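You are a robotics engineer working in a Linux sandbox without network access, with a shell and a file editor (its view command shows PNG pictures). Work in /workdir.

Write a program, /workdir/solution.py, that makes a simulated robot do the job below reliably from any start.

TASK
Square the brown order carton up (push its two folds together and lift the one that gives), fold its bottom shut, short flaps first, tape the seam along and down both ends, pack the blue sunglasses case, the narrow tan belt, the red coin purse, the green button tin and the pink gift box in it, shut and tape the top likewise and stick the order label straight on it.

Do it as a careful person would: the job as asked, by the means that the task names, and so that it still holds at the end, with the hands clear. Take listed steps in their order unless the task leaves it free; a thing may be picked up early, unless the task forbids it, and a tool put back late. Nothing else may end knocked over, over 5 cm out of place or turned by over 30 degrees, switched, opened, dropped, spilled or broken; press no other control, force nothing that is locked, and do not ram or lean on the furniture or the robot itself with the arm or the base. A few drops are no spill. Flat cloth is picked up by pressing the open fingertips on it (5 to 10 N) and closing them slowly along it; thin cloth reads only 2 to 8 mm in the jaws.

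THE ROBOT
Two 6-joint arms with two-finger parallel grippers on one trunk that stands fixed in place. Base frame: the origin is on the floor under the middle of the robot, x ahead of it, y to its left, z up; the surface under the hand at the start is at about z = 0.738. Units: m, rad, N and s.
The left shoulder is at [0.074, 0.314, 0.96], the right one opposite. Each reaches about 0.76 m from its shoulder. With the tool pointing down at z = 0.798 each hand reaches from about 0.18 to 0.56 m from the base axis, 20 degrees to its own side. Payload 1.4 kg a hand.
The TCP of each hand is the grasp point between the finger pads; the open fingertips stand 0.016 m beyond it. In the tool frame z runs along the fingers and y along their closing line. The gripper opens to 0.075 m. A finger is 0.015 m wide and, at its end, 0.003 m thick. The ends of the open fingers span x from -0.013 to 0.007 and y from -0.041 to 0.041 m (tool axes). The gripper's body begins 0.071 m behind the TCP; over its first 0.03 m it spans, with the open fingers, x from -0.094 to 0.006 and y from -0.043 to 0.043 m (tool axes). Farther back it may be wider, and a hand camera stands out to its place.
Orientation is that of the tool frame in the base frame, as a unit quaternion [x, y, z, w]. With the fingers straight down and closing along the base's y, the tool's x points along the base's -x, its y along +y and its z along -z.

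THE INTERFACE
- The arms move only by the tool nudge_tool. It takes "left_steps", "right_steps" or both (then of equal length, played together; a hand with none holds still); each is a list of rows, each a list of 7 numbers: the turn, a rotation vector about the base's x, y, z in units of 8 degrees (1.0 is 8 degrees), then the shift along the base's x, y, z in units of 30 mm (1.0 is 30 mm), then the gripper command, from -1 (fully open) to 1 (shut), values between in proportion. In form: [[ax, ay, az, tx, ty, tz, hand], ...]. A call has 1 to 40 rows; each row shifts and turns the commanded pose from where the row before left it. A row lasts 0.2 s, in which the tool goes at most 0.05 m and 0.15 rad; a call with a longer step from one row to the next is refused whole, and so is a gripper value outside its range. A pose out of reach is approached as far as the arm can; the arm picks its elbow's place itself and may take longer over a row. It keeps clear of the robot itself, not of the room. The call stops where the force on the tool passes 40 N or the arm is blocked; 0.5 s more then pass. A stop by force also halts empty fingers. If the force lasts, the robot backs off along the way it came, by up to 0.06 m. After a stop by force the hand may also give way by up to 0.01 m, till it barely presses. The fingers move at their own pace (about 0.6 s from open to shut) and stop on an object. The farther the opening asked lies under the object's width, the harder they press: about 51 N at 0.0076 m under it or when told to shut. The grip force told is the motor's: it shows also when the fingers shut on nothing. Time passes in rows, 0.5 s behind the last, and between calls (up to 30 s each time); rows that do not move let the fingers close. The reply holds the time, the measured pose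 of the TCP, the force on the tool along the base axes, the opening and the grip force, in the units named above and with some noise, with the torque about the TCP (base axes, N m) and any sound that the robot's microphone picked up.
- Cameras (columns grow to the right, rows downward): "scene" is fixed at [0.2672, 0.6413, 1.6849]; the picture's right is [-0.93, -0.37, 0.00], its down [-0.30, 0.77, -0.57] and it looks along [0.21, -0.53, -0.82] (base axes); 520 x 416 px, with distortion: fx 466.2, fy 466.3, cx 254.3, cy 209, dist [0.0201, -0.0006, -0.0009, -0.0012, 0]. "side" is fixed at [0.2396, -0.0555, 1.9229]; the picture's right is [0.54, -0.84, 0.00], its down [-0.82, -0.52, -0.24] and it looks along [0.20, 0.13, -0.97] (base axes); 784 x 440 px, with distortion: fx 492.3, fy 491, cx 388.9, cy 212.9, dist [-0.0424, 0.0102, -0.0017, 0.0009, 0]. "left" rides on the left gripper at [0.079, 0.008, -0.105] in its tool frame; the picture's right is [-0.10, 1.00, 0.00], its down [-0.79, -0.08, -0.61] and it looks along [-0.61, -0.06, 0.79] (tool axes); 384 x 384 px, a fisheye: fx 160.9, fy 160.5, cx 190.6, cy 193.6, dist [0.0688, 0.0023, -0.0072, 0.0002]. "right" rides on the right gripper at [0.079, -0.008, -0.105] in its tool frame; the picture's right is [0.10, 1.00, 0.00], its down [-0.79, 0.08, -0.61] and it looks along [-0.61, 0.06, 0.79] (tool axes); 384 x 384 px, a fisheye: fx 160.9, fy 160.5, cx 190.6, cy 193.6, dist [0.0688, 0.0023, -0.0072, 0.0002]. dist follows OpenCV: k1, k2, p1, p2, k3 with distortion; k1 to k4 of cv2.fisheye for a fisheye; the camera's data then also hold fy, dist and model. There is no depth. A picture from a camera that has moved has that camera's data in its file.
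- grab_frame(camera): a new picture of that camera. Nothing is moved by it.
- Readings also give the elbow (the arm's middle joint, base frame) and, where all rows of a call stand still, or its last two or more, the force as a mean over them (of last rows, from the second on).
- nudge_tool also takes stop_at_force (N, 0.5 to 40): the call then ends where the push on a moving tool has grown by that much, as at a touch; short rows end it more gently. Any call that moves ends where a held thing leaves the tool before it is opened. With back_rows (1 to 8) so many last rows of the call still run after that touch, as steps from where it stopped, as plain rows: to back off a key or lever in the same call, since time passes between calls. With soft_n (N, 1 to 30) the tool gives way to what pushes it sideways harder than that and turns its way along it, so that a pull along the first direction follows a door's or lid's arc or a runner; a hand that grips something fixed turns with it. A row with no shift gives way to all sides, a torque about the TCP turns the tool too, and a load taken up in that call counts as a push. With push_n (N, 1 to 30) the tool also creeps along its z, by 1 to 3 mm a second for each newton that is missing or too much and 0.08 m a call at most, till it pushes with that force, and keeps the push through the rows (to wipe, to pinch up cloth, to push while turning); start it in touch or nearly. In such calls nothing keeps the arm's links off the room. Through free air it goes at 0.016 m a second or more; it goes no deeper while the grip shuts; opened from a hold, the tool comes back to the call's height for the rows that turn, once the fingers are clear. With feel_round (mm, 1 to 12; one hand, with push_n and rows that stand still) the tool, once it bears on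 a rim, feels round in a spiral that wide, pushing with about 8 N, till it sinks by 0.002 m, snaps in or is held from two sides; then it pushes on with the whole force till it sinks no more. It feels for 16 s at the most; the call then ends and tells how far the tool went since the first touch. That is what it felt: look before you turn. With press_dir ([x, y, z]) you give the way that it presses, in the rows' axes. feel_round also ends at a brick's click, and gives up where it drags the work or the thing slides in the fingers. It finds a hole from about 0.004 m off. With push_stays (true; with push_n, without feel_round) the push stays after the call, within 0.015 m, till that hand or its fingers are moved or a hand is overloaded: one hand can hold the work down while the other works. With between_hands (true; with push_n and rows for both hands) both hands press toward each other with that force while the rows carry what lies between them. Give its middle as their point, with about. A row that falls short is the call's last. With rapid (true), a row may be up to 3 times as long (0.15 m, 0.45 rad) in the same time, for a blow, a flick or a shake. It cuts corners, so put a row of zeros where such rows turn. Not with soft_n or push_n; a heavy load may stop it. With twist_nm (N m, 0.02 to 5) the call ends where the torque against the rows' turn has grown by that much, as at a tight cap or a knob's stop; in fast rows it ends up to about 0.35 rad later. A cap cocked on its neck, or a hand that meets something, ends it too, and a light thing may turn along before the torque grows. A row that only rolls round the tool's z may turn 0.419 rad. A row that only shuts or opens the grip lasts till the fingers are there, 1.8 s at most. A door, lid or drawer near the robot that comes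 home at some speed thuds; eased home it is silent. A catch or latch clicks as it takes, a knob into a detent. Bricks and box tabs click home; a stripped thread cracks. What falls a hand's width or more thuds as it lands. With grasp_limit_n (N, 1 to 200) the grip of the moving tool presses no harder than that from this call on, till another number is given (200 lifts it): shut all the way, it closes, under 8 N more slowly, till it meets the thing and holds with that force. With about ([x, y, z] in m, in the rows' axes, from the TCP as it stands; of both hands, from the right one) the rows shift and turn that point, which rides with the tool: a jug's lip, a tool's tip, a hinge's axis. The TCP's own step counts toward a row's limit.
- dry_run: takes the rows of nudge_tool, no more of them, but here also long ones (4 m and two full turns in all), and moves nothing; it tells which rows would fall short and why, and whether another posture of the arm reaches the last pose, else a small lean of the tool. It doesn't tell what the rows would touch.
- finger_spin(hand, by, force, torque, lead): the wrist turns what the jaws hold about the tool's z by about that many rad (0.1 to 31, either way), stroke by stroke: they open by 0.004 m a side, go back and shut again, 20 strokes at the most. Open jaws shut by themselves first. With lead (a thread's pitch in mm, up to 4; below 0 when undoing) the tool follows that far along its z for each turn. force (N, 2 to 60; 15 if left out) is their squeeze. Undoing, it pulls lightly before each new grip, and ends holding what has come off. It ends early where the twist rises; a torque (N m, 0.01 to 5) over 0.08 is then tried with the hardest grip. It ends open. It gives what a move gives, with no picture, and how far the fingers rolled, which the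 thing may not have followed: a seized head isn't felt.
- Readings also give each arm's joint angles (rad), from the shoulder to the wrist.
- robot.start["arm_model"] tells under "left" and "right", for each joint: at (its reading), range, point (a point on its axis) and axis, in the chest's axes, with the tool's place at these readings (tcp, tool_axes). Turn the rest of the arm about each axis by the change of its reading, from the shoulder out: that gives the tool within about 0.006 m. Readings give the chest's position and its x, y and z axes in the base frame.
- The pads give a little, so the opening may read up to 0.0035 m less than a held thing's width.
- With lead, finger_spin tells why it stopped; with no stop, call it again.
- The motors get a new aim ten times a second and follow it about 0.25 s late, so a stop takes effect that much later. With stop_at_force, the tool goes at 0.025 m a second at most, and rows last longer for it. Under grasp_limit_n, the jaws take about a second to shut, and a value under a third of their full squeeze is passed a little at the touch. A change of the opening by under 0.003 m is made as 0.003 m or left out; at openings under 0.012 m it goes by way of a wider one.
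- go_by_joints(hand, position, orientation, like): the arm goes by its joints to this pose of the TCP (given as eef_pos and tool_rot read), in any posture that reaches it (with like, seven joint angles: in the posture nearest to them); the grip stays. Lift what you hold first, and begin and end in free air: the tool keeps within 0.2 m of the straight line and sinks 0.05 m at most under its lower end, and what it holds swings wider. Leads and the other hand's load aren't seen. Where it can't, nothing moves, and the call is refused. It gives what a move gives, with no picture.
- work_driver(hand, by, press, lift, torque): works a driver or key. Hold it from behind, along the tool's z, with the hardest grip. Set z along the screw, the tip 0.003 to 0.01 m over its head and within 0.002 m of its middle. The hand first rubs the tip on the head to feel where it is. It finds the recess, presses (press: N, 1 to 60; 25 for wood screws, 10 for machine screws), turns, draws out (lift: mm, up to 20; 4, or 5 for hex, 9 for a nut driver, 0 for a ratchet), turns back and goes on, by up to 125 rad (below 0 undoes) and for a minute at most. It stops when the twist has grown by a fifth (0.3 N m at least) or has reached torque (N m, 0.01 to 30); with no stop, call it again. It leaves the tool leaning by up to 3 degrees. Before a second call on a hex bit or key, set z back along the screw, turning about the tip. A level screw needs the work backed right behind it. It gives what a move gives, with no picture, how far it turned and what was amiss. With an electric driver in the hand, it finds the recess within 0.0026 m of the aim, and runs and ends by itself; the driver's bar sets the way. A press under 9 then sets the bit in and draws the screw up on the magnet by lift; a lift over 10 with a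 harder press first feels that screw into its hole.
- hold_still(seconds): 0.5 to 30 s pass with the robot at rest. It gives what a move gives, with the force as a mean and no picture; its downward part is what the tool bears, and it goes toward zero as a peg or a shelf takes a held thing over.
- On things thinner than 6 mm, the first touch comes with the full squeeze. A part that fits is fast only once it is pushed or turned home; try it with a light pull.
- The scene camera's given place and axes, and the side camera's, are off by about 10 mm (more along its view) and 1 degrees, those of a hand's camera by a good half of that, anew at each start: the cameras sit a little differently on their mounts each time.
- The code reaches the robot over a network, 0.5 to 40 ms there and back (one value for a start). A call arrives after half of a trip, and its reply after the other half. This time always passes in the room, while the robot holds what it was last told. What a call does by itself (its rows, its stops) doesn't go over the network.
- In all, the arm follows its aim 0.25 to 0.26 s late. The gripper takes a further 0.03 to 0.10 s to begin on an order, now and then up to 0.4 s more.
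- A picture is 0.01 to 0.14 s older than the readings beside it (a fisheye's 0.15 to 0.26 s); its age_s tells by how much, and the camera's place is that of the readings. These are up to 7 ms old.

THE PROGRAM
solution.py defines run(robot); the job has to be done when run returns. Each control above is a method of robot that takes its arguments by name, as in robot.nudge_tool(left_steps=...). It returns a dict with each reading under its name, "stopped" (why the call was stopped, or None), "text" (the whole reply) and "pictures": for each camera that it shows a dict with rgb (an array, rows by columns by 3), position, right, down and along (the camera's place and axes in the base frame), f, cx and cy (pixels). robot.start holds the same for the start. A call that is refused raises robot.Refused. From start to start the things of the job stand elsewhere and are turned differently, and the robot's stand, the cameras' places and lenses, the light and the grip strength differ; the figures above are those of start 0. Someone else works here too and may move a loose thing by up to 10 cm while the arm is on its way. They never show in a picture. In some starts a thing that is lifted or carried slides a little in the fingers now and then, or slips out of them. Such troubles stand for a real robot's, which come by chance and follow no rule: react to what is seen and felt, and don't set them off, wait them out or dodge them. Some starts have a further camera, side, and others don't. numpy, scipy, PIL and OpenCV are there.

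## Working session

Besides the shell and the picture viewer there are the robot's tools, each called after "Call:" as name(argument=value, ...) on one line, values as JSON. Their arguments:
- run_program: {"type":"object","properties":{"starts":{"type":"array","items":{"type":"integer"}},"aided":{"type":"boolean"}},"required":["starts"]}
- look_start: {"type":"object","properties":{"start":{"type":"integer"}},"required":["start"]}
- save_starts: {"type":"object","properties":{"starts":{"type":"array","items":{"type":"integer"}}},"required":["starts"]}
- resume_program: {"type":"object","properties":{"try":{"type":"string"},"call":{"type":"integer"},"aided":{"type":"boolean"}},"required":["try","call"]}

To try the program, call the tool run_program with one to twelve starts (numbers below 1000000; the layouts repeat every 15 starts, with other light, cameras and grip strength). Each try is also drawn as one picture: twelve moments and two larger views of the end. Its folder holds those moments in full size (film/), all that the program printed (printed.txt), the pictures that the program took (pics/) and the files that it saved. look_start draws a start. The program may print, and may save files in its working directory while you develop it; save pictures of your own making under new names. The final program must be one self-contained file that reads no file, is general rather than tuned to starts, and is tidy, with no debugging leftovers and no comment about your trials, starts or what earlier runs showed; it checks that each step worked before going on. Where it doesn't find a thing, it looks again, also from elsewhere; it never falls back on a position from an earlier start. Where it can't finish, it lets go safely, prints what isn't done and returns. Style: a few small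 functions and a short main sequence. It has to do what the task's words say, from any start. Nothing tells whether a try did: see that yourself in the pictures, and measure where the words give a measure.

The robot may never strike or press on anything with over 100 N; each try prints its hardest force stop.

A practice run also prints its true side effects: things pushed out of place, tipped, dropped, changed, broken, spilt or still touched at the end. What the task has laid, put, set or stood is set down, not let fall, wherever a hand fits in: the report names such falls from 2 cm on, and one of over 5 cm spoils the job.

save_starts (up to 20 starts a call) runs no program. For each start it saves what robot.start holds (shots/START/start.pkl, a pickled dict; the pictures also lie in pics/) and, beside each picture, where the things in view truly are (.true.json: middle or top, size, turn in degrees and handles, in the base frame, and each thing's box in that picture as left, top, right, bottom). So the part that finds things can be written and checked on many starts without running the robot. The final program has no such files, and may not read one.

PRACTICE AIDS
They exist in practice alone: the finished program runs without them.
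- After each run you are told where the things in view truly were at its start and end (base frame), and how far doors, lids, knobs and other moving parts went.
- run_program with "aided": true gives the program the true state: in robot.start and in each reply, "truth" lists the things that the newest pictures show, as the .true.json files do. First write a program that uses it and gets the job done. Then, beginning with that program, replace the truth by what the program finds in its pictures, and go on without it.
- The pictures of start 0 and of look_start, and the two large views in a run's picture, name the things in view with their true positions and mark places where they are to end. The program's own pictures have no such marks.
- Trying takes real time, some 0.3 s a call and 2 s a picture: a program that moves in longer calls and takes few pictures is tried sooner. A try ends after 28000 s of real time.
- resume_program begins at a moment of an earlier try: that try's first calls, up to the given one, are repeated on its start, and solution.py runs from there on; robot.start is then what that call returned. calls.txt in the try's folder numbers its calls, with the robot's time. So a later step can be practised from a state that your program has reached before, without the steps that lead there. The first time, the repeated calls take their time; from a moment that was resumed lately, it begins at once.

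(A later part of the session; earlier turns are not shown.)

```bash
cd /workdir && cat src/30_rig* src/40_find*
```

```text
# ---------------------------------------------------------------- moving the robot

BODY = [(shift(0, 0, 0.86), (0.29, 0.86, 0.09)), (shift(-0.02, 0, 1.3), (0.1, 0.1, 1.0)),
        *[(shift(0.06, y, 0.95), (0.1, 0.1, 0.1)) for y in (-0.3, 0.3)]]
ROOMY = 0.03
WANDER = np.array([0.6, 0.6, 0.6, 1, 1, 1])


class Arms:
    """Both arms, moved by true tool poses rather than by what the motors read."""

    def __init__(self, robot):
        self.robot, self.reading = robot, robot.start
        self.sent = {hand: self.motor_pose(hand) for hand in HANDS}
        self.pose = dict(self.sent)
        self.opening = dict.fromkeys(HANDS, WIDE)
        self.offsets = dict.fromkeys(HANDS, np.zeros(6))

    def joints(self, hand):
        return np.delete(self.reading[hand + "_joint angles"], 2)

    def motor_pose(self, hand):
        return frame(self.reading[hand + "_eef_pos"], tool_pose(hand, self.joints(hand))[:3, :3])

    def felt_pose(self, hand):
        return tool_pose(hand, solve_arm(hand, self.motor_pose(hand))[0] + self.offsets[hand])

    def force(self, hand):
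        return np.array(self.reading[hand + "_wrist_force"])

    def gap(self, hand):
        return self.reading[hand + "_finger_gap"]

    def rows(self, hand, poses):
        joints = solve_arm(hand, poses)[0] - self.offsets[hand]
        sent = tool_pose(hand, np.clip(joints, LOW + 0.01, HIGH - 0.01))
        steps = difference(np.vstack([[self.sent[hand]], sent[:-1]]), sent)
        grip = np.full(len(sent), 1 - 2 * self.opening[hand] / WIDE)
        rows = np.column_stack([np.degrees(steps[:, 3:]) / 8, steps[:, :3] / 0.03, grip])
        return rows.tolist(), sent[-1]

    def play(self, paths, **options):
        """Goes through one pose a row. Returns why the robot stopped early, if it did."""
        for first in range(0, max(map(len, paths.values())), 40):
            part = {hand: np.array(path[first:first + 40]) for hand, path in paths.items()}
            rows = {hand: self.rows(hand, part[hand]) for hand in part}
            steps = {hand + "_steps": rows[hand][0] for hand in part}
            self.reading = self.robot.nudge_tool(**steps, **options)
            for hand in part:
                self.sent[hand], self.pose[hand] = rows[hand][1], part[hand][-1]
                if "now the measured" in self.reading["text"]:
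                    self.sent[hand], self.pose[hand] = self.motor_pose(hand), self.felt_pose(hand)
            if self.reading["stopped"]:
                return self.reading["stopped"]
        return None

    def move(self, ways, speed=0.15, spin=0.6, **options):
        """Moves the hands in step and in straight lines, each through its pose or poses."""
        ways = {hand: np.vstack([[self.pose[hand]], np.reshape(way, (-1, 4, 4))])
                for hand, way in ways.items()}
        legs = np.array([difference(way[:-1], way[1:]) for way in ways.values()])
        seconds = np.maximum(norm(legs[..., :3]) / speed, norm(legs[..., 3:]) / spin).max(0)
        counts = np.maximum(1, np.ceil(seconds / 0.2 - 0.05)).astype(int)
        return self.play({hand: np.vstack([blend(*leg) for leg in zip(way, way[1:], counts)])
                          for hand, way in ways.items()}, **options)

    def arcs(self, starts, goals):
        """The rows that lead from poses to others with all joints turning evenly."""
        ends = {hand: solve_arm(hand, np.array([starts[hand], goals[hand]]))[0] for hand in goals}
        for count in itertools.count(3):
            paths = {hand: tool_pose(hand, np.linspace(*ends[hand], count)) for hand in ends}
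            steps = np.array([difference(path[:-1], path[1:]) for path in paths.values()])
            if norm(steps[..., :3]).max() < 0.04 and norm(steps[..., 3:]).max() < 0.13:
                return {hand: path[1:] for hand, path in paths.items()}

    def wait(self, seconds):
        self.reading = self.robot.hold_still(seconds=seconds)

    def grip(self, hand, opening, **options):
        self.opening[hand] = opening
        self.play({hand: [self.pose[hand]] * 2}, **options)


class Rig(Arms):
    """The arms with their cameras, and their ways round the things that these have shown."""

    def __init__(self, robot):
        super().__init__(robot)
        self.things, self.mounts, self.greens = {}, {}, {}
        self.held, self.load = {}, {}

    def carry(self, hand, name, grip, balls):
        """Notes that a hand holds a thing; the tool's pose and the balls are in the thing's frame."""
        self.held[hand] = name
        self.load[hand] = np.column_stack([apply(inverse(grip), balls[:, :3]), balls[:, 3]])

    def release(self, hand, opening):
        self.grip(hand, opening)
        self.held[hand], self.load[hand] = None, []

    def balls(self, hand, poses):
        gap = self.gap(hand) if self.held.get(hand) else self.opening[hand]
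        in_hand = np.vstack([hand_balls(gap), *self.load.get(hand, [])])
        return arm_balls(hand, solve_arm(hand, np.asarray(poses))[0], in_hand)

    def look(self, *hands):
        """Pictures from arms that have come to rest, without the parts that show the robot."""
        self.wait(0.5)
        views = []
        for hand in hands:
            picture = self.robot.grab_frame(camera=hand)["pictures"][hand]
            view = View(hand, picture, self.joints(hand))
            if self.mounts:
                view.mount, view.green = self.mounts[hand], self.greens[hand]
                view.pose = self.felt_pose(hand) @ view.mount
            for arm in HANDS:
                view.cover(*self.balls(arm, self.felt_pose(arm)))
            views.append(view)
        return views

    def blocks(self, but=()):
        return [block for name, thing in self.things.items()
                if name not in (*but, *self.held.values()) for block in thing.blocks()]

    def clearance(self, hand, poses, but=(), other=None):
        """The room between an arm at each pose and the robot and all things but some."""
        middles, radii = self.balls(hand, poses)
        room = distances(middles, self.blocks(but))
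        room[..., 7:] = np.minimum(room[..., 7:], distances(middles[..., 7:, :], BODY))
        if other is not None:
            others, sizes = self.balls(OTHER[hand], other)
            squares = (dot(middles, middles)[..., None] + dot(others, others)[..., None, :]
                       - 2 * middles @ others.swapaxes(-1, -2))
            room = np.minimum(room, (np.sqrt(abs(squares)) - sizes).min(-1) - 0.015)
        return (room - radii).min(-1)

    def ease(self, hand, poses, but=(), other=None):
        """The clearance, or the room in the joints where that is less."""
        return np.minimum(self.clearance(hand, poses, but, other),
                          0.12 * solve_arm(hand, np.asarray(poses))[1])

    def route(self, hand, goal):
        """Poses that lead through free air to the goal, or None."""
        def room(joints):
            return self.clearance(hand, tool_pose(hand, joints), other=self.pose[OTHER[hand]])

        def free(first, last):
            path = np.linspace(first, last, 24)
            allowed = room(ends) - 0.003 + 0.04 * norm(path[..., None, :] - ends)
            return (room(path) > np.minimum(0.025, allowed.min(-1))).all(0)

        if self.ease(hand, goal, other=self.pose[OTHER[hand]]) < 0:
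            return None
        start, end = ends = solve_arm(hand, np.array([self.pose[hand], goal]))[0]
        if free(start, end):
            return [goal]
        for spread in (0.25, 0.5, 0.8, 1.2):
            stops = np.linspace(start, end, 80) + spread * RANDOM.normal(size=(80, 6)) * WANDER
            stops = np.clip(stops, LOW + 0.15, HIGH - 0.15)
            stops = stops[(abs(solve_arm(hand, tool_pose(hand, stops))[0] - stops) < 1e-3).all(1)
                          & (solve_arm(hand, tool_pose(hand, stops))[1] > 0.1)]
            ways = itertools.product([start], stops[free(start, stops)], stops[free(stops, end)], [end])
            for way in sorted(ways, key=lambda way: norm(np.diff(way, axis=0) / WANDER).sum())[:60]:
                if free(way[1], way[2]):
                    return tool_pose(hand, way[1:])
        return None

    def go(self, hand, goals):
        """Brings a hand through free air to the first of the poses that it finds a way to."""
        for goal in np.reshape(goals, (-1, 4, 4))[:4]:
            stops = self.route(hand, goal)
            if stops is not None:
                legs = [self.arcs({hand: a}, {hand: b})[hand]
                        for a, b in zip([self.pose[hand], *stops], stops)]
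                stopped = self.play({hand: np.vstack(legs)})
                if stopped:
                    raise Trouble(f"the {hand} hand was stopped on its way: {stopped}")
                return
        raise Trouble(f"the {hand} hand finds no free way")

    def go_near(self, hand, poses, costs):
        """Brings a hand to the cheapest of the poses that has room round it."""
        lack = np.maximum(0, ROOMY - self.ease(hand, poses, other=self.pose[OTHER[hand]]))
        turned = norm(solve_arm(hand, poses)[0] - solve_arm(hand, self.pose[hand])[0])
        self.go(hand, poses[np.argsort(costs + 0.02 * turned + 30 * lack)])

    def park(self, hand):
        rest = pointing((0.3, 0.45 * SIDE[hand], 1.08), (0.7, 0, -1), Y)
        poses = vary(rest[None], np.array([0.1, 0.1, 0.1, 0.5, 0.5, 0.5, 0]), 300)
        self.go_near(hand, poses, effort(rest, poses))

    def reach(self, goals):
        """Brings hands to poses in free air, one after the other, each making way if need be."""
        for hand, goal in goals.items():
            other = OTHER[hand]
            wanted = min(ROOMY, self.clearance(hand, goal, other=goals.get(other)) - 0.002)
            if self.clearance(hand, goal, other=self.pose[other]) < wanted:
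                self.park(other)
            self.go(hand, goal)

    def aim(self, hand, target, offset):
        """Brings a hand's camera to about that offset from a point, looking at it."""
        spots = target + offset + RANDOM.normal(size=(1500, 3)) * np.linspace(0, 0.15, 1500)[:, None]
        along = unit(target - spots) + RANDOM.uniform(-0.12, 0.12, spots.shape)
        poses = pointing(spots, along, RANDOM.normal(size=spots.shape)) @ turn(Y, 12)
        self.go_near(hand, poses @ frame(-place(self.mounts[hand])), norm(spots - target - offset))


# ---------------------------------------------------------------- looking over the table

# The left hand's place, direction and roll; the right hand mirrors it.
SURVEY = [((0.28, 0.52, 0.98), (0.7, 0.1, -1), 0), ((0.43, 0.50, 0.93), (0.9, 0.3, -1), 70),
          ((0.42, 0.38, 0.91), (0.5, -1.0, -1), 20), ((0.30, 0.30, 1.05), (1.0, -1.2, -0.8), -70),
          ((0.44, 0.28, 0.92), (1.0, 0.0, -1), -80), ((0.40, 0.17, 0.90), (0.4, -0.5, -1), -20),
          ((0.42, 0.15, 1.02), (1.0, -0.5, -0.6), 40), ((0.36, 0.25, 0.98), (0.9, 0.5, -1), 20)]


def survey(rig):
    """Looks over the table from many postures and calibrates arms and cameras on the pictures."""
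    views = []
    for spot, along, roll in SURVEY:
        mirror = {hand: np.array([1, SIDE[hand], 1]) for hand in HANDS}
        rig.play(rig.arcs(rig.pose, {hand: pointing(spot * mirror[hand], along * mirror[hand], Y)
                                     @ turn(Z, roll * SIDE[hand]) for hand in HANDS}))
        views += rig.look(*HANDS)
    rig.offsets, rig.mounts = calibrate(views)
    rig.pose = {hand: rig.felt_pose(hand) for hand in HANDS}
    rig.greens = {hand: table_colour([v for v in views if v.hand == hand]) for hand in HANDS}
    for view in views:
        view.green = rig.greens[view.hand]
    return views


def spot(rig, name, views, spread, least, count=1500):
    """Notes where the pictures show a thing. Tells whether they do."""
    thing = rig.things[name]
    pose, score = fit(views, thing.shape, thing.pose, spread, count)
    if score > least:
        thing.pose = pointing(place(pose), pose[:3, 2], np.cross(pose[:3, 2], pose[:3, 0]))
        thing.views = views
        thing.skew = np.degrees(np.arctan(pose[:3, 0] @ pose[:3, 1]))
    return score > least


def find(rig, name, outlooks, spread, least):
    """Looks for a thing from each (hand, camera offset), and from elsewhere until it shows."""
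    for stray in (0, 0.06, 0.1):
        views = []
        for hand, offset in outlooks:
            offset = offset + stray * RANDOM.uniform((0, -1, 0), 1)
            rig.aim(hand, place(rig.things[name].pose), offset)
            views += rig.look(hand)
        if spot(rig, name, views, spread * (1 + 3 * stray), least):
            return views
    raise Trouble(f"the {name} is not to be seen")


def map_table(rig):
    """Finds the flat carton, which gives the table's height, and then all that stands round it."""
    views = survey(rig)

    def add(name, shape, guess, spread):
        rig.things[name] = Thing(shape, guess)
        if not spot(rig, name, views, spread, 0.3, 4000):
            hand = LEFT if place(guess)[1] > 0 else RIGHT
            find(rig, name, [(hand, (-0.2, y, 0.4)) for y in (-0.1, 0.1)], spread, 0.4)

    add("carton", flat_shape(), shift(0.45, 0.05, 0.74), on_table(0.25, 60, 0.03))
    top = place(rig.things["carton"].pose)[2]
    add("table", table_shape(), shift(0.25, 0, top), on_table(0.2, 20) * [1, 0, 1, 1, 1, 1, 1])
    add("board", board_shape(), shift(0.75, 0, top), on_table(0.25, 45))
    add("tape gun", gun_shape(), shift(0.5, -0.35, top + GUN_HEIGHT), on_table(0.25, 60))
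    add("label", feeder_shape(), shift(0.5, -0.45, top + FEEDER_HEIGHT), on_table(0.25, 60))
    add("tray", tray_shape(), shift(0.5, 0.5, top), on_table(0.25, 90))
    return views
```

```bash
cd /workdir && cat src/45_grasp* src/50_carton*
```

```text
# ---------------------------------------------------------------- taking hold of things

BACK = shift(z=-0.08)


def gripping(point, yaw, sway, lean):
    """A tool pose at a point; the hand leans toward its camera and sways toward a finger."""
    return frame(point) @ turn(Z, yaw) @ turn(X, sway) @ turn(Y, -lean) @ DOWN


def lack(rig, hand, poses, but=(), wanted=0.015):
    """How much room an arm is short of at the tightest of the poses."""
    return max(0, wanted - np.min(rig.ease(hand, poses, but)))


def take(rig, hand, name, grip, width, squeeze=200):
    """Shuts a hand on a thing, unless a last look shows that it has been moved meanwhile."""
    thing, opening = rig.things[name], rig.opening[hand]
    rig.reach({hand: thing.pose @ grip @ BACK})
    views = rig.look(hand)
    if fit(views, thing.shape, thing.pose, on_table(0.005, 2), 100)[1] < 0.4:
        raise Trouble(f"the {name} is no longer where it was")
    spot(rig, name, thing.views + views, on_table(0.01, 4), 0.4, 100)
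    rig.move({hand: thing.pose @ grip @ [shift(z=-0.04), shift()]}, 0.08)
    rig.grip(hand, 0, grasp_limit_n=squeeze)
    if abs(rig.gap(hand) - width) > 0.004 + width / 10 or rig.gap(hand) < width / 4:
        rig.grip(hand, opening)
        rig.move({hand: rig.pose[hand] @ BACK})
        raise Trouble(f"the {name} is not in the fingers")


# ---------------------------------------------------------------- squaring and turning the carton

DOWN = pointing(0 * X, -Z, Y)
WORKPLACE, SEAM_HEADING = (0.44, 0.02), 158
ROLLS = np.r_[0, 0, 0:91:15, 90]
# While the carton opens: its angle, the squeeze, the left fold's travel, both hands' lean and
# the left fingertips' height.
OPENING_UP = [(20, 7, 0, 35, -5, 0.001), (35, 6, 0, 35, -8, 0.001), (50, 5, 0, 35, -10, 0.001),
              (65, 5, 0, 35, -10, 0.003), (78, 4, 0.015, 40, -10, 0.008),
              (90, 4, 0.035, 45, -8, 0.012), (105, 3, 0.06, 55, -3, 0.014),
              (120, 3, 0.075, 60, -3, 0.014), (130, 3, 0.08, 60, -3, 0.014)]


def fingertips(hand, base, point, lean, force=0 * Z, face=Z):
    """The tool pose whose fingertips push on a face of `base` at a point, all in its axes.

    Where it would not reach otherwise, the hand leans toward its shoulder.
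    """
    point, (force, face) = apply(base, point), [force, face] @ base[:3, :3].T
    reaching = turn(np.cross(point - arm_base(hand), Z), np.arange(0, 40, 0.5))
    axes = (reaching @ base @ lean @ DOWN)[:, :3, :3]
    stand_off = abs(face @ axes) @ (0.01, 0.003, 0)
    poses = frame(point + np.outer(stand_off, face), axes) @ inverse(FINGERTIP)
    return bearing_on(hand, poses[np.minimum(solve_arm(hand, poses)[1], 0.15).argmax()], force)


def both(pose_for, *values):
    return {hand: pose_for(hand, *values) for hand in HANDS}


def span(rig):
    """How far apart the fingertips of the two hands are."""
    left, right = (place(rig.felt_pose(hand) @ FINGERTIP) for hand in HANDS)
    return norm(left - right)


def resting(rig, poses):
    """The carton's poses, raised or lowered till it stands on the table."""
    lowest = apply(poses, rig.things["carton"].edges())[..., 2].min(-1)
    return shift(z=place(rig.things["table"].pose)[2] - lowest) @ poses


def misplaced(rig, name, pose, margin=0.04, but=()):
    """How much a thing at this pose would crowd the others or hang over the table's edge."""
    edges = rig.things[name].edges()
    crowding = margin - distances(apply(pose, edges), rig.blocks([name, "table", *but])).min()
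    overhang = -apply(inverse(rig.things["table"].pose) @ pose, 0.78 * edges)[:, 0].min()
    return max(0, crowding) + 2 * max(0, overhang)


def free_place(rig, yaw, leeway=0):
    """A pose for the carton with about that heading, in easy reach and with room round it."""
    def pose(x, y, yaw):
        return shift(x, y, height) @ turn(Z, yaw)

    height = place(resting(rig, np.eye(4)))[2]
    return pose(*search(lambda *values: misplaced(rig, "carton", pose(*values)),
                        (*WORKPLACE, yaw), (0.1, 0.15, leeway)))


def facing_place(rig):
    """A free pose in which the carton's long side faces the robot."""
    return free_place(rig, 90 + 110 * place(free_place(rig, 90))[1])


def find_carton(rig, shear=0.0):
    above = 0.38 - place(rig.things["carton"].pose - rig.things["table"].pose)[2]
    outlooks = [(hand, (-0.11, 0.25 * SIDE[hand], above)) for hand in HANDS]
    find(rig, "carton", outlooks, on_table(0.11, 25, shear=shear), 0.55)
    return rig.things["carton"].pose


def at_flat(hand, flat, y, z, lean, push=0.0, press=0.0):
    """Shut fingertips at the flat carton, leaning outward; `push` is toward the other hand."""
    return fingertips(hand, flat, (0, y, z - 0.002), turn(X, -lean * SIDE[hand]) @ turn(Y, -8),
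                      (0, -push * SIDE[hand], -press))


def slide_flat(rig):
    """Slides the flat carton under both hands to where its folds are easy to get at."""
    def on_top(hand, flat, height, force=0 * Z):
        return fingertips(hand, flat, (0, 0.16 * SIDE[hand], height), turn(Y, -8), force)

    def dragging(hand):
        way = place(inverse(goal) @ on_top(hand, goal, 0) - inverse(goal) @ on_top(hand, flat, 0))
        return on_top(hand, goal, 0.008, 3.5 * unit(way) - 7 * Z)

    goal = free_place(rig, 0, 6)
    rig.opening = dict.fromkeys(HANDS, 0)
    for _ in range(4):
        flat = find_carton(rig)
        if effort(flat, goal) < 0.025:
            return flat
        rig.reach(both(on_top, flat, 0.07))
        rig.move(both(on_top, flat, 0.025))
        rig.move(both(on_top, flat, 0.008, -7 * Z), 0.05)
        rig.move(both(dragging), 0.07, 0.3)
        rig.move(both(on_top, goal, 0.07))
        rig.things["carton"].pose = goal
    raise Trouble("the flat carton does not slide")


def open_up(rig, flat):
    """Pushes the folds together, lifts the right one and carries it past square, as it springs."""
    fold = (LENGTH + WIDTH) / 2

    def squeeze(beyond, height, push=0, lift=0.0):
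        return {LEFT: at_flat(LEFT, flat, fold + beyond, height, 35, push, push and 3 + push / 8),
                RIGHT: at_flat(RIGHT, flat, -fold - beyond, height + lift, -5, push)}

    rig.reach(squeeze(0.015, 0.08))
    rig.move(squeeze(0.015, 0.002), 0.1)
    rig.move(squeeze(0.001, 0.001, 2), 0.04)
    rig.move(squeeze(0.001, 0.001, 5), 0.04)
    for push in (6, *range(12, 31, 3)):
        rig.move(squeeze(0.001, 0, push, 0.03), 0.06)
        if span(rig) < 2 * fold - 0.008:
            break
    for angle, push, travel, left_lean, right_lean, height in OPENING_UP:
        _, far, high = LENGTH * Y + apply(turn(X, angle), WIDTH * Y)
        _, push, press = push * unit((0, far, high))
        left = fold - travel
        rig.move({LEFT: at_flat(LEFT, flat, left + 0.002, height, left_lean, push),
                  RIGHT: at_flat(RIGHT, flat, left - far - CARD, high - CARD, right_lean, push, press)},
                 0.06)
    rig.wait(25)
    rig.move({RIGHT: shift(0, -0.06, 0.072) @ rig.pose[RIGHT]}, 0.012)
    rig.move({hand: shift(0, 0.04 * SIDE[hand], 0.03) @ rig.pose[hand] for hand in HANDS})
    lying = pointing((0, left - LENGTH / 2 - CARD, WIDTH / 2 + CARD), -X, -Z)
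    rig.things["carton"] = Thing(carton_shape(), flat @ lying)


def spread_on(hand, axle, roll, slant, beyond=0.0, push=0):
    """An open hand that holds an end of the untaped carton square while it rolls with it."""
    side = SIDE[hand]
    axle = axle @ shift(0, side * (END + beyond)) @ turn(Y, roll + slant)
    lean = np.degrees(np.arcsin(0.24 / np.maximum(0.64, -axle[..., 2, 0])))
    axes = -side * (axle @ turn(Z, lean * side))[..., :3, :3]
    tool = pointing(place(axle), axes[..., 1], axes[..., 2]) @ shift(-0.007, 0, -0.016)
    return bearing_on(hand, tool, -side * push * axle[:3, 1]) if push else tool


def shut_on(hand, axle, roll, slant, beyond=0.0, push=0):
    """A shut hand that twirls an end of the taped carton, and needs less room."""
    side = SIDE[hand]
    tool = (axle @ shift(0, side * (END + 0.002 + beyond)) @ turn(Z, side * (slant / 2 - 80))
            @ turn(Y, -76) @ turn(Z, side * (1.1 * roll - 10)) @ DOWN @ inverse(FINGERTIP))
    return bearing_on(hand, tool, -side * push * axle[:3, 1]) if push else tool


def plan_roll(rig, hold):
    """The carton's last pose, the poses of the axle between the hands, and their slant."""
    def plan(x, y, yaw, slant, grip_x, grip_z):
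        poses = resting(rig, shift(x, y) @ turn(Z, yaw) @ turn(Y, ROLLS[2:-1]) @ own)
        way = [start, *(shift(z=0.018) @ [start, *poses]), shift(z=0.002) @ poses[-1]]
        grip = frame(end_wall * (grip_x, 0, grip_z))
        return poses[-1], way @ inverse(own) @ grip @ turn(Y, -ROLLS), slant

    def cost(*values):
        end, axles, slant = plan(*values)
        ease = min(rig.ease(hand, [*hold(hand, axles, ROLLS, slant),
                                   *hold(hand, axles, ROLLS, slant, 0.025)[[0, -1]]],
                            ["carton"]).min() for hand in HANDS)
        return misplaced(rig, "carton", end, 0.02) + max(0, 0.02 - ease)

    start = rig.things["carton"].pose
    own = inverse(frame(place(start)) @ turn(Z, heading(start) - 90)) @ start
    end_wall = abs(own[:3, :3]) @ (0, 0.065, 0.04) - rig.opening[LEFT] / 2
    return plan(*search(cost, (0.44, 0, 0, 20, 0, 0.55), (0.05, 0.15, 12, 20, 1, 0.45)))


def tip_over(rig, hold):
    """Squeezes the carton's ends between both hands and rolls it a quarter turn, top away."""
    rig.opening = dict.fromkeys(HANDS, 0.055 * (hold is spread_on))
    end, axles, slant = plan_roll(rig, hold)
    rig.reach(both(hold, axles[0], 0, slant, 0.025))
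    beyond = 0.0
    for axle, roll in zip(axles, ROLLS):
        squeeze = 0
        while squeeze < 4.5:
            if beyond < -0.015:
                raise Trouble("the carton is not between the hands")
            rig.move(both(hold, axle, roll, slant, beyond, 7), 0.07)
            squeeze = (rig.force(LEFT) - rig.force(RIGHT))[1] / 2
            beyond += 0.0004 * (squeeze - 7)
    rig.move(both(hold, axles[-1], 90, slant, 0.025), 0.04)
    rig.things["carton"].pose = end


def steer(rig, goal, pinch=4):
    """Pinches the standing carton's ends between shut hands and slides it to a pose."""
    def at_end(hand, pose, beyond=0.0, push=0):
        side = SIDE[hand]
        yaw, lean, roll = (-97, 34, 97) if hand == LEFT else (29, 61, -50)
        return fingertips(hand, pose, (side * (END + beyond), 0.055, 0.025),
                          turn(Z, yaw - 0.65 * heading(pose)) @ turn(Y, -lean) @ turn(Z, roll),
                          -side * push * X, side * X)

    start = rig.things["carton"].pose
    rig.opening = dict.fromkeys(HANDS, 0)
    rig.reach(both(at_end, start, 0.03))
    rig.move(both(at_end, start, 0, pinch), 0.04)
    poses = [*blend(start, goal @ turn(Z, 0.1 * (heading(goal) - heading(start))), 10), goal]
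    rig.move({hand: [at_end(hand, pose, 0, pinch) for pose in poses] for hand in HANDS}, 0.04)
    rig.move(both(at_end, goal, 0.03), 0.04)
    rig.things["carton"].pose = goal


def bring_carton(rig, goal, pinch=4):
    """Steers the standing carton until it is seen at a pose."""
    for tolerance in (0.015, 0.015, 0.02, 0.03, 0.04):
        if effort(find_carton(rig), goal) < tolerance:
            return
        steer(rig, goal, pinch)
    raise Trouble("the carton does not slide")
```

```bash
cd /workdir && cat src/55_fold* src/60_tape* src/70_pack*
```

```text
# ---------------------------------------------------------------- folding the flaps

SPRING_BACK = 0.6


def at_flap(hand, carton, quarter, angle, lean, push=0.0, beyond=0.0, press=0.0):
    """Shut fingertips on the outside of an upper flap; `quarter` counts walls from the -x end."""
    long = quarter % 2
    hinge = carton @ turn(Z, 90 * quarter) @ shift(-((WIDTH if long else LENGTH) + CARD) / 2, 0,
                                                    WALL / 2 - 0.005 * (not long))
    inward = turn(Y, angle)[:3, 0]
    return fingertips(hand, hinge, apply(turn(Y, angle), (-CARD / 2 - beyond, 0, 0.06)), lean,
                      push * inward - press * Z, -inward)


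def at_short_flap(hand, carton, angle, *effort):
    lean = turn(Y, -np.interp(angle, (90, 150), (42, 20)))
    return at_flap(hand, carton, 2 * (hand == LEFT), angle, lean, *effort)


def at_long_flap(hand, carton, angle, *effort):
    lean = turn(Z, 50 * (hand == LEFT)) @ turn(Y, -57)
    return at_flap(hand, carton, 1 if hand == LEFT else 3, angle, lean, *effort)


def sweep(rig, pose_for, angles, *effort):
    """Takes each hand along with its flap from one angle to another."""
    carton = rig.things["carton"].pose
    rig.move({hand: [pose_for(hand, carton, angle, *effort) for angle in np.linspace(*ends, 10)]
              for hand, ends in angles.items()}, 0.06)


def fold_short_flaps(rig, lower, right_angle):
    """Creases both short flaps; folded to 152 degrees, a flap springs back to about level."""
    carton, angles = rig.things["carton"], {LEFT: 152, RIGHT: right_angle}
    rig.opening = dict.fromkeys(HANDS, 0)
    rig.reach(both(at_short_flap, carton.pose, 0, 0, 0.03))
    rig.move(both(at_short_flap, carton.pose, 0), 0.06)
    sweep(rig, at_short_flap, {hand: (0, angles[hand]) for hand in HANDS}, 4)
    rig.wait(12)
    sweep(rig, at_short_flap, {hand: (angles[hand], 30) for hand in HANDS})
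    carton.shape = carton_shape(lower, (90, 0))


def fold_over_tuck(rig):
    """Holds the far short flap down until the right long flap lies on it."""
    def tucking(angle, push=0):
        lean = turn(Z, 180) @ turn(Y, -30)
        return at_flap(LEFT, rig.things["carton"].pose @ shift(0, -0.028), 0, angle, lean, push)

    above = shift(z=0.11) @ tucking(90)
    rig.go(LEFT, above)
    rig.move({LEFT: [tucking(55), tucking(95, 4)]}, 0.06)
    sweep(rig, at_long_flap, {RIGHT: (0, 90)}, 7)
    rig.move({LEFT: above})


def fold_long_flaps(rig, lower):
    """Creases both long flaps; at once while the carton is empty, so that it is not pushed away."""
    carton, hands = rig.things["carton"], HANDS if lower == OPEN else [LEFT]
    rig.reach({RIGHT: at_long_flap(RIGHT, carton.pose, 0, 0, 0.03)})
    if lower == SHUT:
        fold_over_tuck(rig)
    rig.go(LEFT, at_long_flap(LEFT, carton.pose, 0, 0, 0.03))
    sweep(rig, at_long_flap, dict.fromkeys(hands, (0, 90)), 7)
    rig.wait(10)
    sweep(rig, at_long_flap, dict.fromkeys(HANDS, (90, 50)))
    rig.move(both(at_long_flap, carton.pose, 50, 0, 0.03))
    carton.shape = carton_shape(lower, (90, 90 * SPRING_BACK))


# ---------------------------------------------------------------- taping

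GUN_WEIGHT, GUN_CENTRE = 4.5, shift(0.03)
# The gun lies handy for the first grip, but only the second lets the wrist stand it on its roller.
FIRST_GRIP = shift(-0.058, HANDLE_Y, -0.002) @ turn(Y, -20) @ DOWN
SECOND_GRIP = shift(-0.038, HANDLE_Y, -0.002) @ turn(Y, -15) @ turn(Z, 180) @ DOWN
ON_ROLLER = pointing(0 * X, Y, -X) @ inverse(ROLLER)
GUN_BALLS = np.vstack([beads((-0.14, HANDLE_Y, 0, 0.017), (-0.02, HANDLE_Y, 0, 0.017), 5),
                       np.insert(apply(ROLL, outline((0.05,), 0, count=2)), 3, 0.03, axis=1),
                       beads((0.1, -0.02, 0, 0.028), (0.13, -0.04, 0, 0.026), 2)])
# The roller's stations: its place along the seam, its height, the way the card faces there,
# the gun's lean and its push. It is eased round the corners, or the soft wrist would jump.
BEFORE, AFTER = (-END - 0.03, -0.02, -90, 5, 0), (END + 0.06, 0.04, 90, 25, 0)
FAR_END = [(-END - 0.02, -0.075, -90, 5, 0), (-END, -0.075, -90, 5, 2), (-END, -0.075, -90, 5, 11),
           (-END, -0.015, -90, 5, 11), (-END, -0.008, -90, 5, 2), (-END, 0.003, 0, 5, 0),
           (0.015 - END, 0, 0, 5, 2), (0.025 - END, 0, 0, 5, 9), (-0.05, 0, 0, 8, 9)]
MIDDLE = [(0.005, 0, 0, 25, 9), (0.06, 0, 0, 40, 9)]
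NEAR_END = [(END - 0.02, 0, 0, 40, 9), (END - 0.005, 0, 0, 40, 2), (END, 0.005, 90, 40, 0),
            (END, -0.012, 90, 40, 2), (END, -0.02, 90, 41, 11), (END, -0.085, 90, 47, 11),
            (END, -0.085, 90, 47, 0)]


def take_gun(rig, grip):
    """Takes the gun by its handle and lifts it off the table."""
    gun = rig.things["tape gun"]
    rig.opening[RIGHT] = 0.06
    find(rig, "tape gun", [(RIGHT, (-0.12, y, 0.25)) for y in (-0.12, 0.04)], on_table(0.11, 30), 0.55)
    rig.reach({RIGHT: gun.pose @ grip @ shift(z=-0.08)})
    rig.move({RIGHT: gun.pose @ grip}, 0.08)
    rig.grip(RIGHT, 0)
    rig.carry(RIGHT, "tape gun", grip, GUN_BALLS)
    rig.move({RIGHT: holding_gun(grip, shift(z=0.012) @ gun.pose)}, 0.05)
    return gun.pose


def holding_gun(grip, pose, force=0 * Z):
    """The tool pose that bears the gun at a pose and pushes with its roller."""
    tool = bearing_on(RIGHT, pose @ grip, GUN_WEIGHT * Z, inverse(grip) @ GUN_CENTRE)
    return bearing_on(RIGHT, tool, force, inverse(grip) @ ROLLER)


def lay_gun(rig, grip, poses):
    """Carries the gun low over the table through the poses and lays it down at the last."""
    rig.move({RIGHT: [holding_gun(grip, shift(z=0.012) @ pose) for pose in poses]}, 0.08, 0.4)
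    rig.move({RIGHT: poses[-1] @ grip}, 0.03)
    rig.release(RIGHT, 0.06)
    rig.things["tape gun"].pose = poses[-1]
    rig.move({RIGHT: rig.pose[RIGHT] @ shift(z=-0.08)})


def turning_place(rig, home):
    """Where the gun can be laid down so that both grips are in reach."""
    def pose(x, y, yaw):
        return shift(x, y) @ home @ turn(Z, yaw)

    def cost(*values):
        grips = pose(*values) @ [FIRST_GRIP, SECOND_GRIP]
        ease = rig.ease(RIGHT, np.vstack([grips, grips @ shift(z=-0.08)]), ["tape gun", "table"])
        way = zip(blend(home, pose(*values), 4), (0, 0.005, 0.01, 0.02))
        return max(0, 0.02 - ease.min()) + sum(misplaced(rig, "tape gun", *step) for step in way)

    choices = [search(cost, (0, 0, yaw), (0.15, 0.25, 50)) for yaw in (-50, 75)]
    return pose(*min(choices, key=lambda values: cost(*values)))


def fetch_gun(rig):
    """Takes the gun with the second grip. Returns where it lay at first and in between."""
    home = take_gun(rig, FIRST_GRIP)
    lay_gun(rig, FIRST_GRIP, blend(home, turning_place(rig, home), 6))
    between = take_gun(rig, SECOND_GRIP)
    rig.move({RIGHT: holding_gun(SECOND_GRIP, shift(z=0.06) @ between)})
    return home, between


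def return_gun(rig, home, between):
    rig.reach({RIGHT: holding_gun(SECOND_GRIP, shift(z=0.06) @ between)})
    lay_gun(rig, SECOND_GRIP, [between])
    lay_gun(rig, FIRST_GRIP, blend(take_gun(rig, FIRST_GRIP), home, 6))


def gun_at(top, along, height, facing, lean, push):
    normal = apply(turn(Y, facing), Z)
    gun = top @ frame((along, 0, height) + ROLLER_RADIUS * normal) @ turn(Y, lean) @ ON_ROLLER
    return holding_gun(SECOND_GRIP, gun, -push * top[:3, :3] @ normal)


def taping_place(rig):
    """A free pose for the carton, turned no farther than lets the gun reach its far end."""
    for yaw in range(SEAM_HEADING, 144, -2):
        pose = free_place(rig, yaw)
        if solve_arm(RIGHT, gun_at(pose @ TOP, *BEFORE))[1] > 0.1:
            break
    return pose


def tape_seam(rig):
    """Rolls tape up the far end, along the seam and down the near end, the left hand holding."""
    def holding(height, press=0, push=0.0):
        x, y, yaw, sway, lean = hold
        return fingertips(LEFT, top, (x, y, height), turn(Z, yaw) @ turn(X, sway) @ turn(Y, -lean),
                          (push, 0, -press))

    def crowding(*values):
        hold[:] = values
        return max(0, ROOMY - rig.ease(LEFT, holding(0.003), ["carton"], late).min())

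    def roll(stations, held):
        """Takes the roller through the stations and keeps it on its track."""
        for along, height, facing, lean, push in stations:
            ways = {RIGHT: gun_at(top @ frame(trim), along, height, facing, lean, push)}
            if held:
                ways[LEFT] = holding(0, 20, 0.45 * push * facing / 90)
            rig.move(ways, 0.04, 0.25)
            felt = place(inverse(top) @ rig.felt_pose(RIGHT) @ inverse(SECOND_GRIP) @ ROLLER)
            trim[:] = np.clip(trim + 0.6 * (along * X - felt), -0.015, 0.015) * (not facing, 1, 0)

    top, trim, hold = rig.things["carton"].pose @ TOP, np.zeros(3), [0.06, 0, 180, 0, 40]
    late = np.array([gun_at(top, *station[:4], 0) for station in (MIDDLE[-1], *NEAR_END, AFTER)])
    rig.opening[LEFT] = WIDE
    rig.reach({LEFT: holding(0.075), RIGHT: gun_at(top, *BEFORE)})
    rig.move({LEFT: [holding(0, 6), holding(0, 20)]}, 0.04)
    roll(FAR_END, True)
    rig.move({LEFT: [holding(0), holding(0) @ shift(z=-0.06)]}, 0.06)
    rig.opening[LEFT] = 0
    rig.park(LEFT)
    roll(MIDDLE, False)
    hold[:] = search(crowding, (-0.03, -0.04, 150, -30, 30), (0.06, 0.02, 60, 20, 12))
    rig.go(LEFT, holding(0.035))
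    rig.move({LEFT: [holding(0), holding(0, 20)]}, 0.05)
    roll([*NEAR_END, AFTER], True)
    rig.move({LEFT: [holding(0), holding(0.04)]}, 0.06)


# ---------------------------------------------------------------- packing

EASY_REACH, GRIP_HEIGHT = 0.43, 0.022
FLOOR = shift(z=0.0065 - WALL / 2)
# Where each thing goes on the carton's floor. The left end stays free for its flap to swing in.
SLOTS = {"sunglasses case": (-0.017, -0.04, 0), "belt": (-0.062, 0.036, 0),
         "gift box": (0.002, 0.038, 0), "button tin": (-0.062, 0.036, 0.028),
         "coin purse": (-0.017, -0.04, 0.034)}


def find_goods(rig):
    """Finds the tray afresh, and the things on it or near it."""
    outlooks = [(LEFT, offset) for offset in ((-0.2, 0.1, 0.25), (0, -0.2, 0.25), (-0.05, 0, 0.3))]
    views = find(rig, "tray", outlooks, on_table(0.11, 30), 0.5)
    rig.things["tray"].shape = tray_shape(laden=False)
    for name, good in GOODS.items():
        rig.things[name] = Thing(good_shape(*good), rig.things["tray"].pose @ shift(z=TRAY_FLOOR))
        spot(rig, name, views, on_table(0.2, 90), 0.35, 4000)


def drag_tray(rig, goal):
    """Pinches the tray's rim and slides the tray to a pose."""
    tray = rig.things["tray"]
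    grips = np.array([gripping(point, quarter + 90 * (abs(point[0]) > 0.1), 0, lean)
                      for point in np.delete(outline(TRAY, 0.019, grown=-0.002), np.s_[::6], 0)
                      for quarter in (0, 180) for lean in (0, 12, 25)])
    rig.opening[LEFT] = 0.03
    poses = np.array([tray.pose @ grips, goal @ grips])
    ease = rig.ease(LEFT, np.vstack([poses, poses @ BACK]), ["tray", "table", *GOODS]).min(0)
    ease = np.minimum(ease, rig.clearance(LEFT, poses[0], ["tray", "table"]) + 0.005)
    grip = grips[(np.minimum(ease, 0.02) - 0.02 * grips[:, 2, 2]).argmax()]
    take(rig, LEFT, "tray", grip, 0.003, 30)
    rig.move({LEFT: goal @ grip}, 0.04)
    rig.grip(LEFT, 0.02)
    rig.move({LEFT: goal @ grip @ BACK})
    tray.pose = goal


def near_place(rig):
    """Where the tray is out of the way, and near enough to take things from it from above."""
    def pose(x, y):
        return shift(x, y) @ rig.things["tray"].pose

    def cost(*values):
        too_far = norm((place(pose(*values)) - arm_base(LEFT))[:2]) - EASY_REACH
        return 0.3 * max(0, too_far) + misplaced(rig, "tray", pose(*values), but=GOODS)

    return pose(*search(cost, (0, 0), (0.25, 0.25)))


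def plan_grip(rig, name, lean):
    """A grip on one of the goods, in its frame, that leans about so much."""
    def grip(yaw, sway, lean):
        return gripping(GRIP_HEIGHT * Z, yaw, sway, lean)

    def cost(*values):
        pose = rig.things[name].pose @ grip(*values)
        return (lack(rig, LEFT, [pose, pose @ BACK], [name, "tray", "table"], 0.012)
                + 0.0001 * (abs(values[1]) + abs(values[2] - lean)))

    plan = GOODS[name][1]
    choices = [search(cost, (yaw, 0, lean), (45 if len(plan) == 1 else 4, 10, 45 - lean), 150)
               for yaw in range(0, 360, 90 if plan[0] == plan[-1] else 180)]
    return grip(*min(choices, key=lambda values: cost(*values)))


def way_into_carton(rig, slot):
    """Tool poses from above the flaps to just over a slot; the arm has to lean more, the higher it is."""
    def pose(height, x, y, *angles):
        return floor @ gripping((x, y, height + GRIP_HEIGHT), *angles)

    floor, values, way = rig.things["carton"].pose @ FLOOR, (*slot[:2], 180, 0, 15), []
    for height in np.linspace(slot[2] + 0.025, 0.225, 6):
        values = search(lambda *values: lack(rig, LEFT, pose(height, *values), ["table"]),
                        values, (0.025, 0.02, 15, 12, 15) if way else (0, 0, 8, 10, 20), 250)
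        way.insert(0, pose(height, *values))
    return np.array(way)


def pack(rig, name):
    """Takes one of the goods and sets it down in its slot."""
    good, width = rig.things[name], GOODS[name][1][-1]
    find(rig, name, [(LEFT, (-0.14, 0.07, 0.19)), (LEFT, (-0.03, -0.14, 0.2))], on_table(0.11, 90), 0.4)
    rig.opening[LEFT] = width
    slanted = way_into_carton(rig, SLOTS[name])[-1]
    rig.opening[LEFT] = WIDE
    grip = plan_grip(rig, name, np.degrees(np.arcsin(-slanted[2, 0])))
    take(rig, LEFT, name, grip, width, 20)
    rig.carry(LEFT, name, grip, np.insert(good.edges(), 3, 0, axis=1))
    rig.move({LEFT: [shift(z=0.015) @ rig.pose[LEFT], shift(z=0.015) @ rig.pose[LEFT] @ BACK]}, 0.08)
    way = way_into_carton(rig, SLOTS[name])
    rig.reach({LEFT: way[0]})
    lowest = apply(inverse(rig.things["carton"].pose @ FLOOR) @ way[-1] @ inverse(grip), good.edges())
    rig.move({LEFT: [*way, shift(z=SLOTS[name][2] + 0.002 - lowest[:, 2].min()) @ way[-1]]}, 0.06)
    rig.release(LEFT, width + 0.012)
    rig.move({LEFT: way[::-1]}, 0.1)
    del rig.things[name]
```

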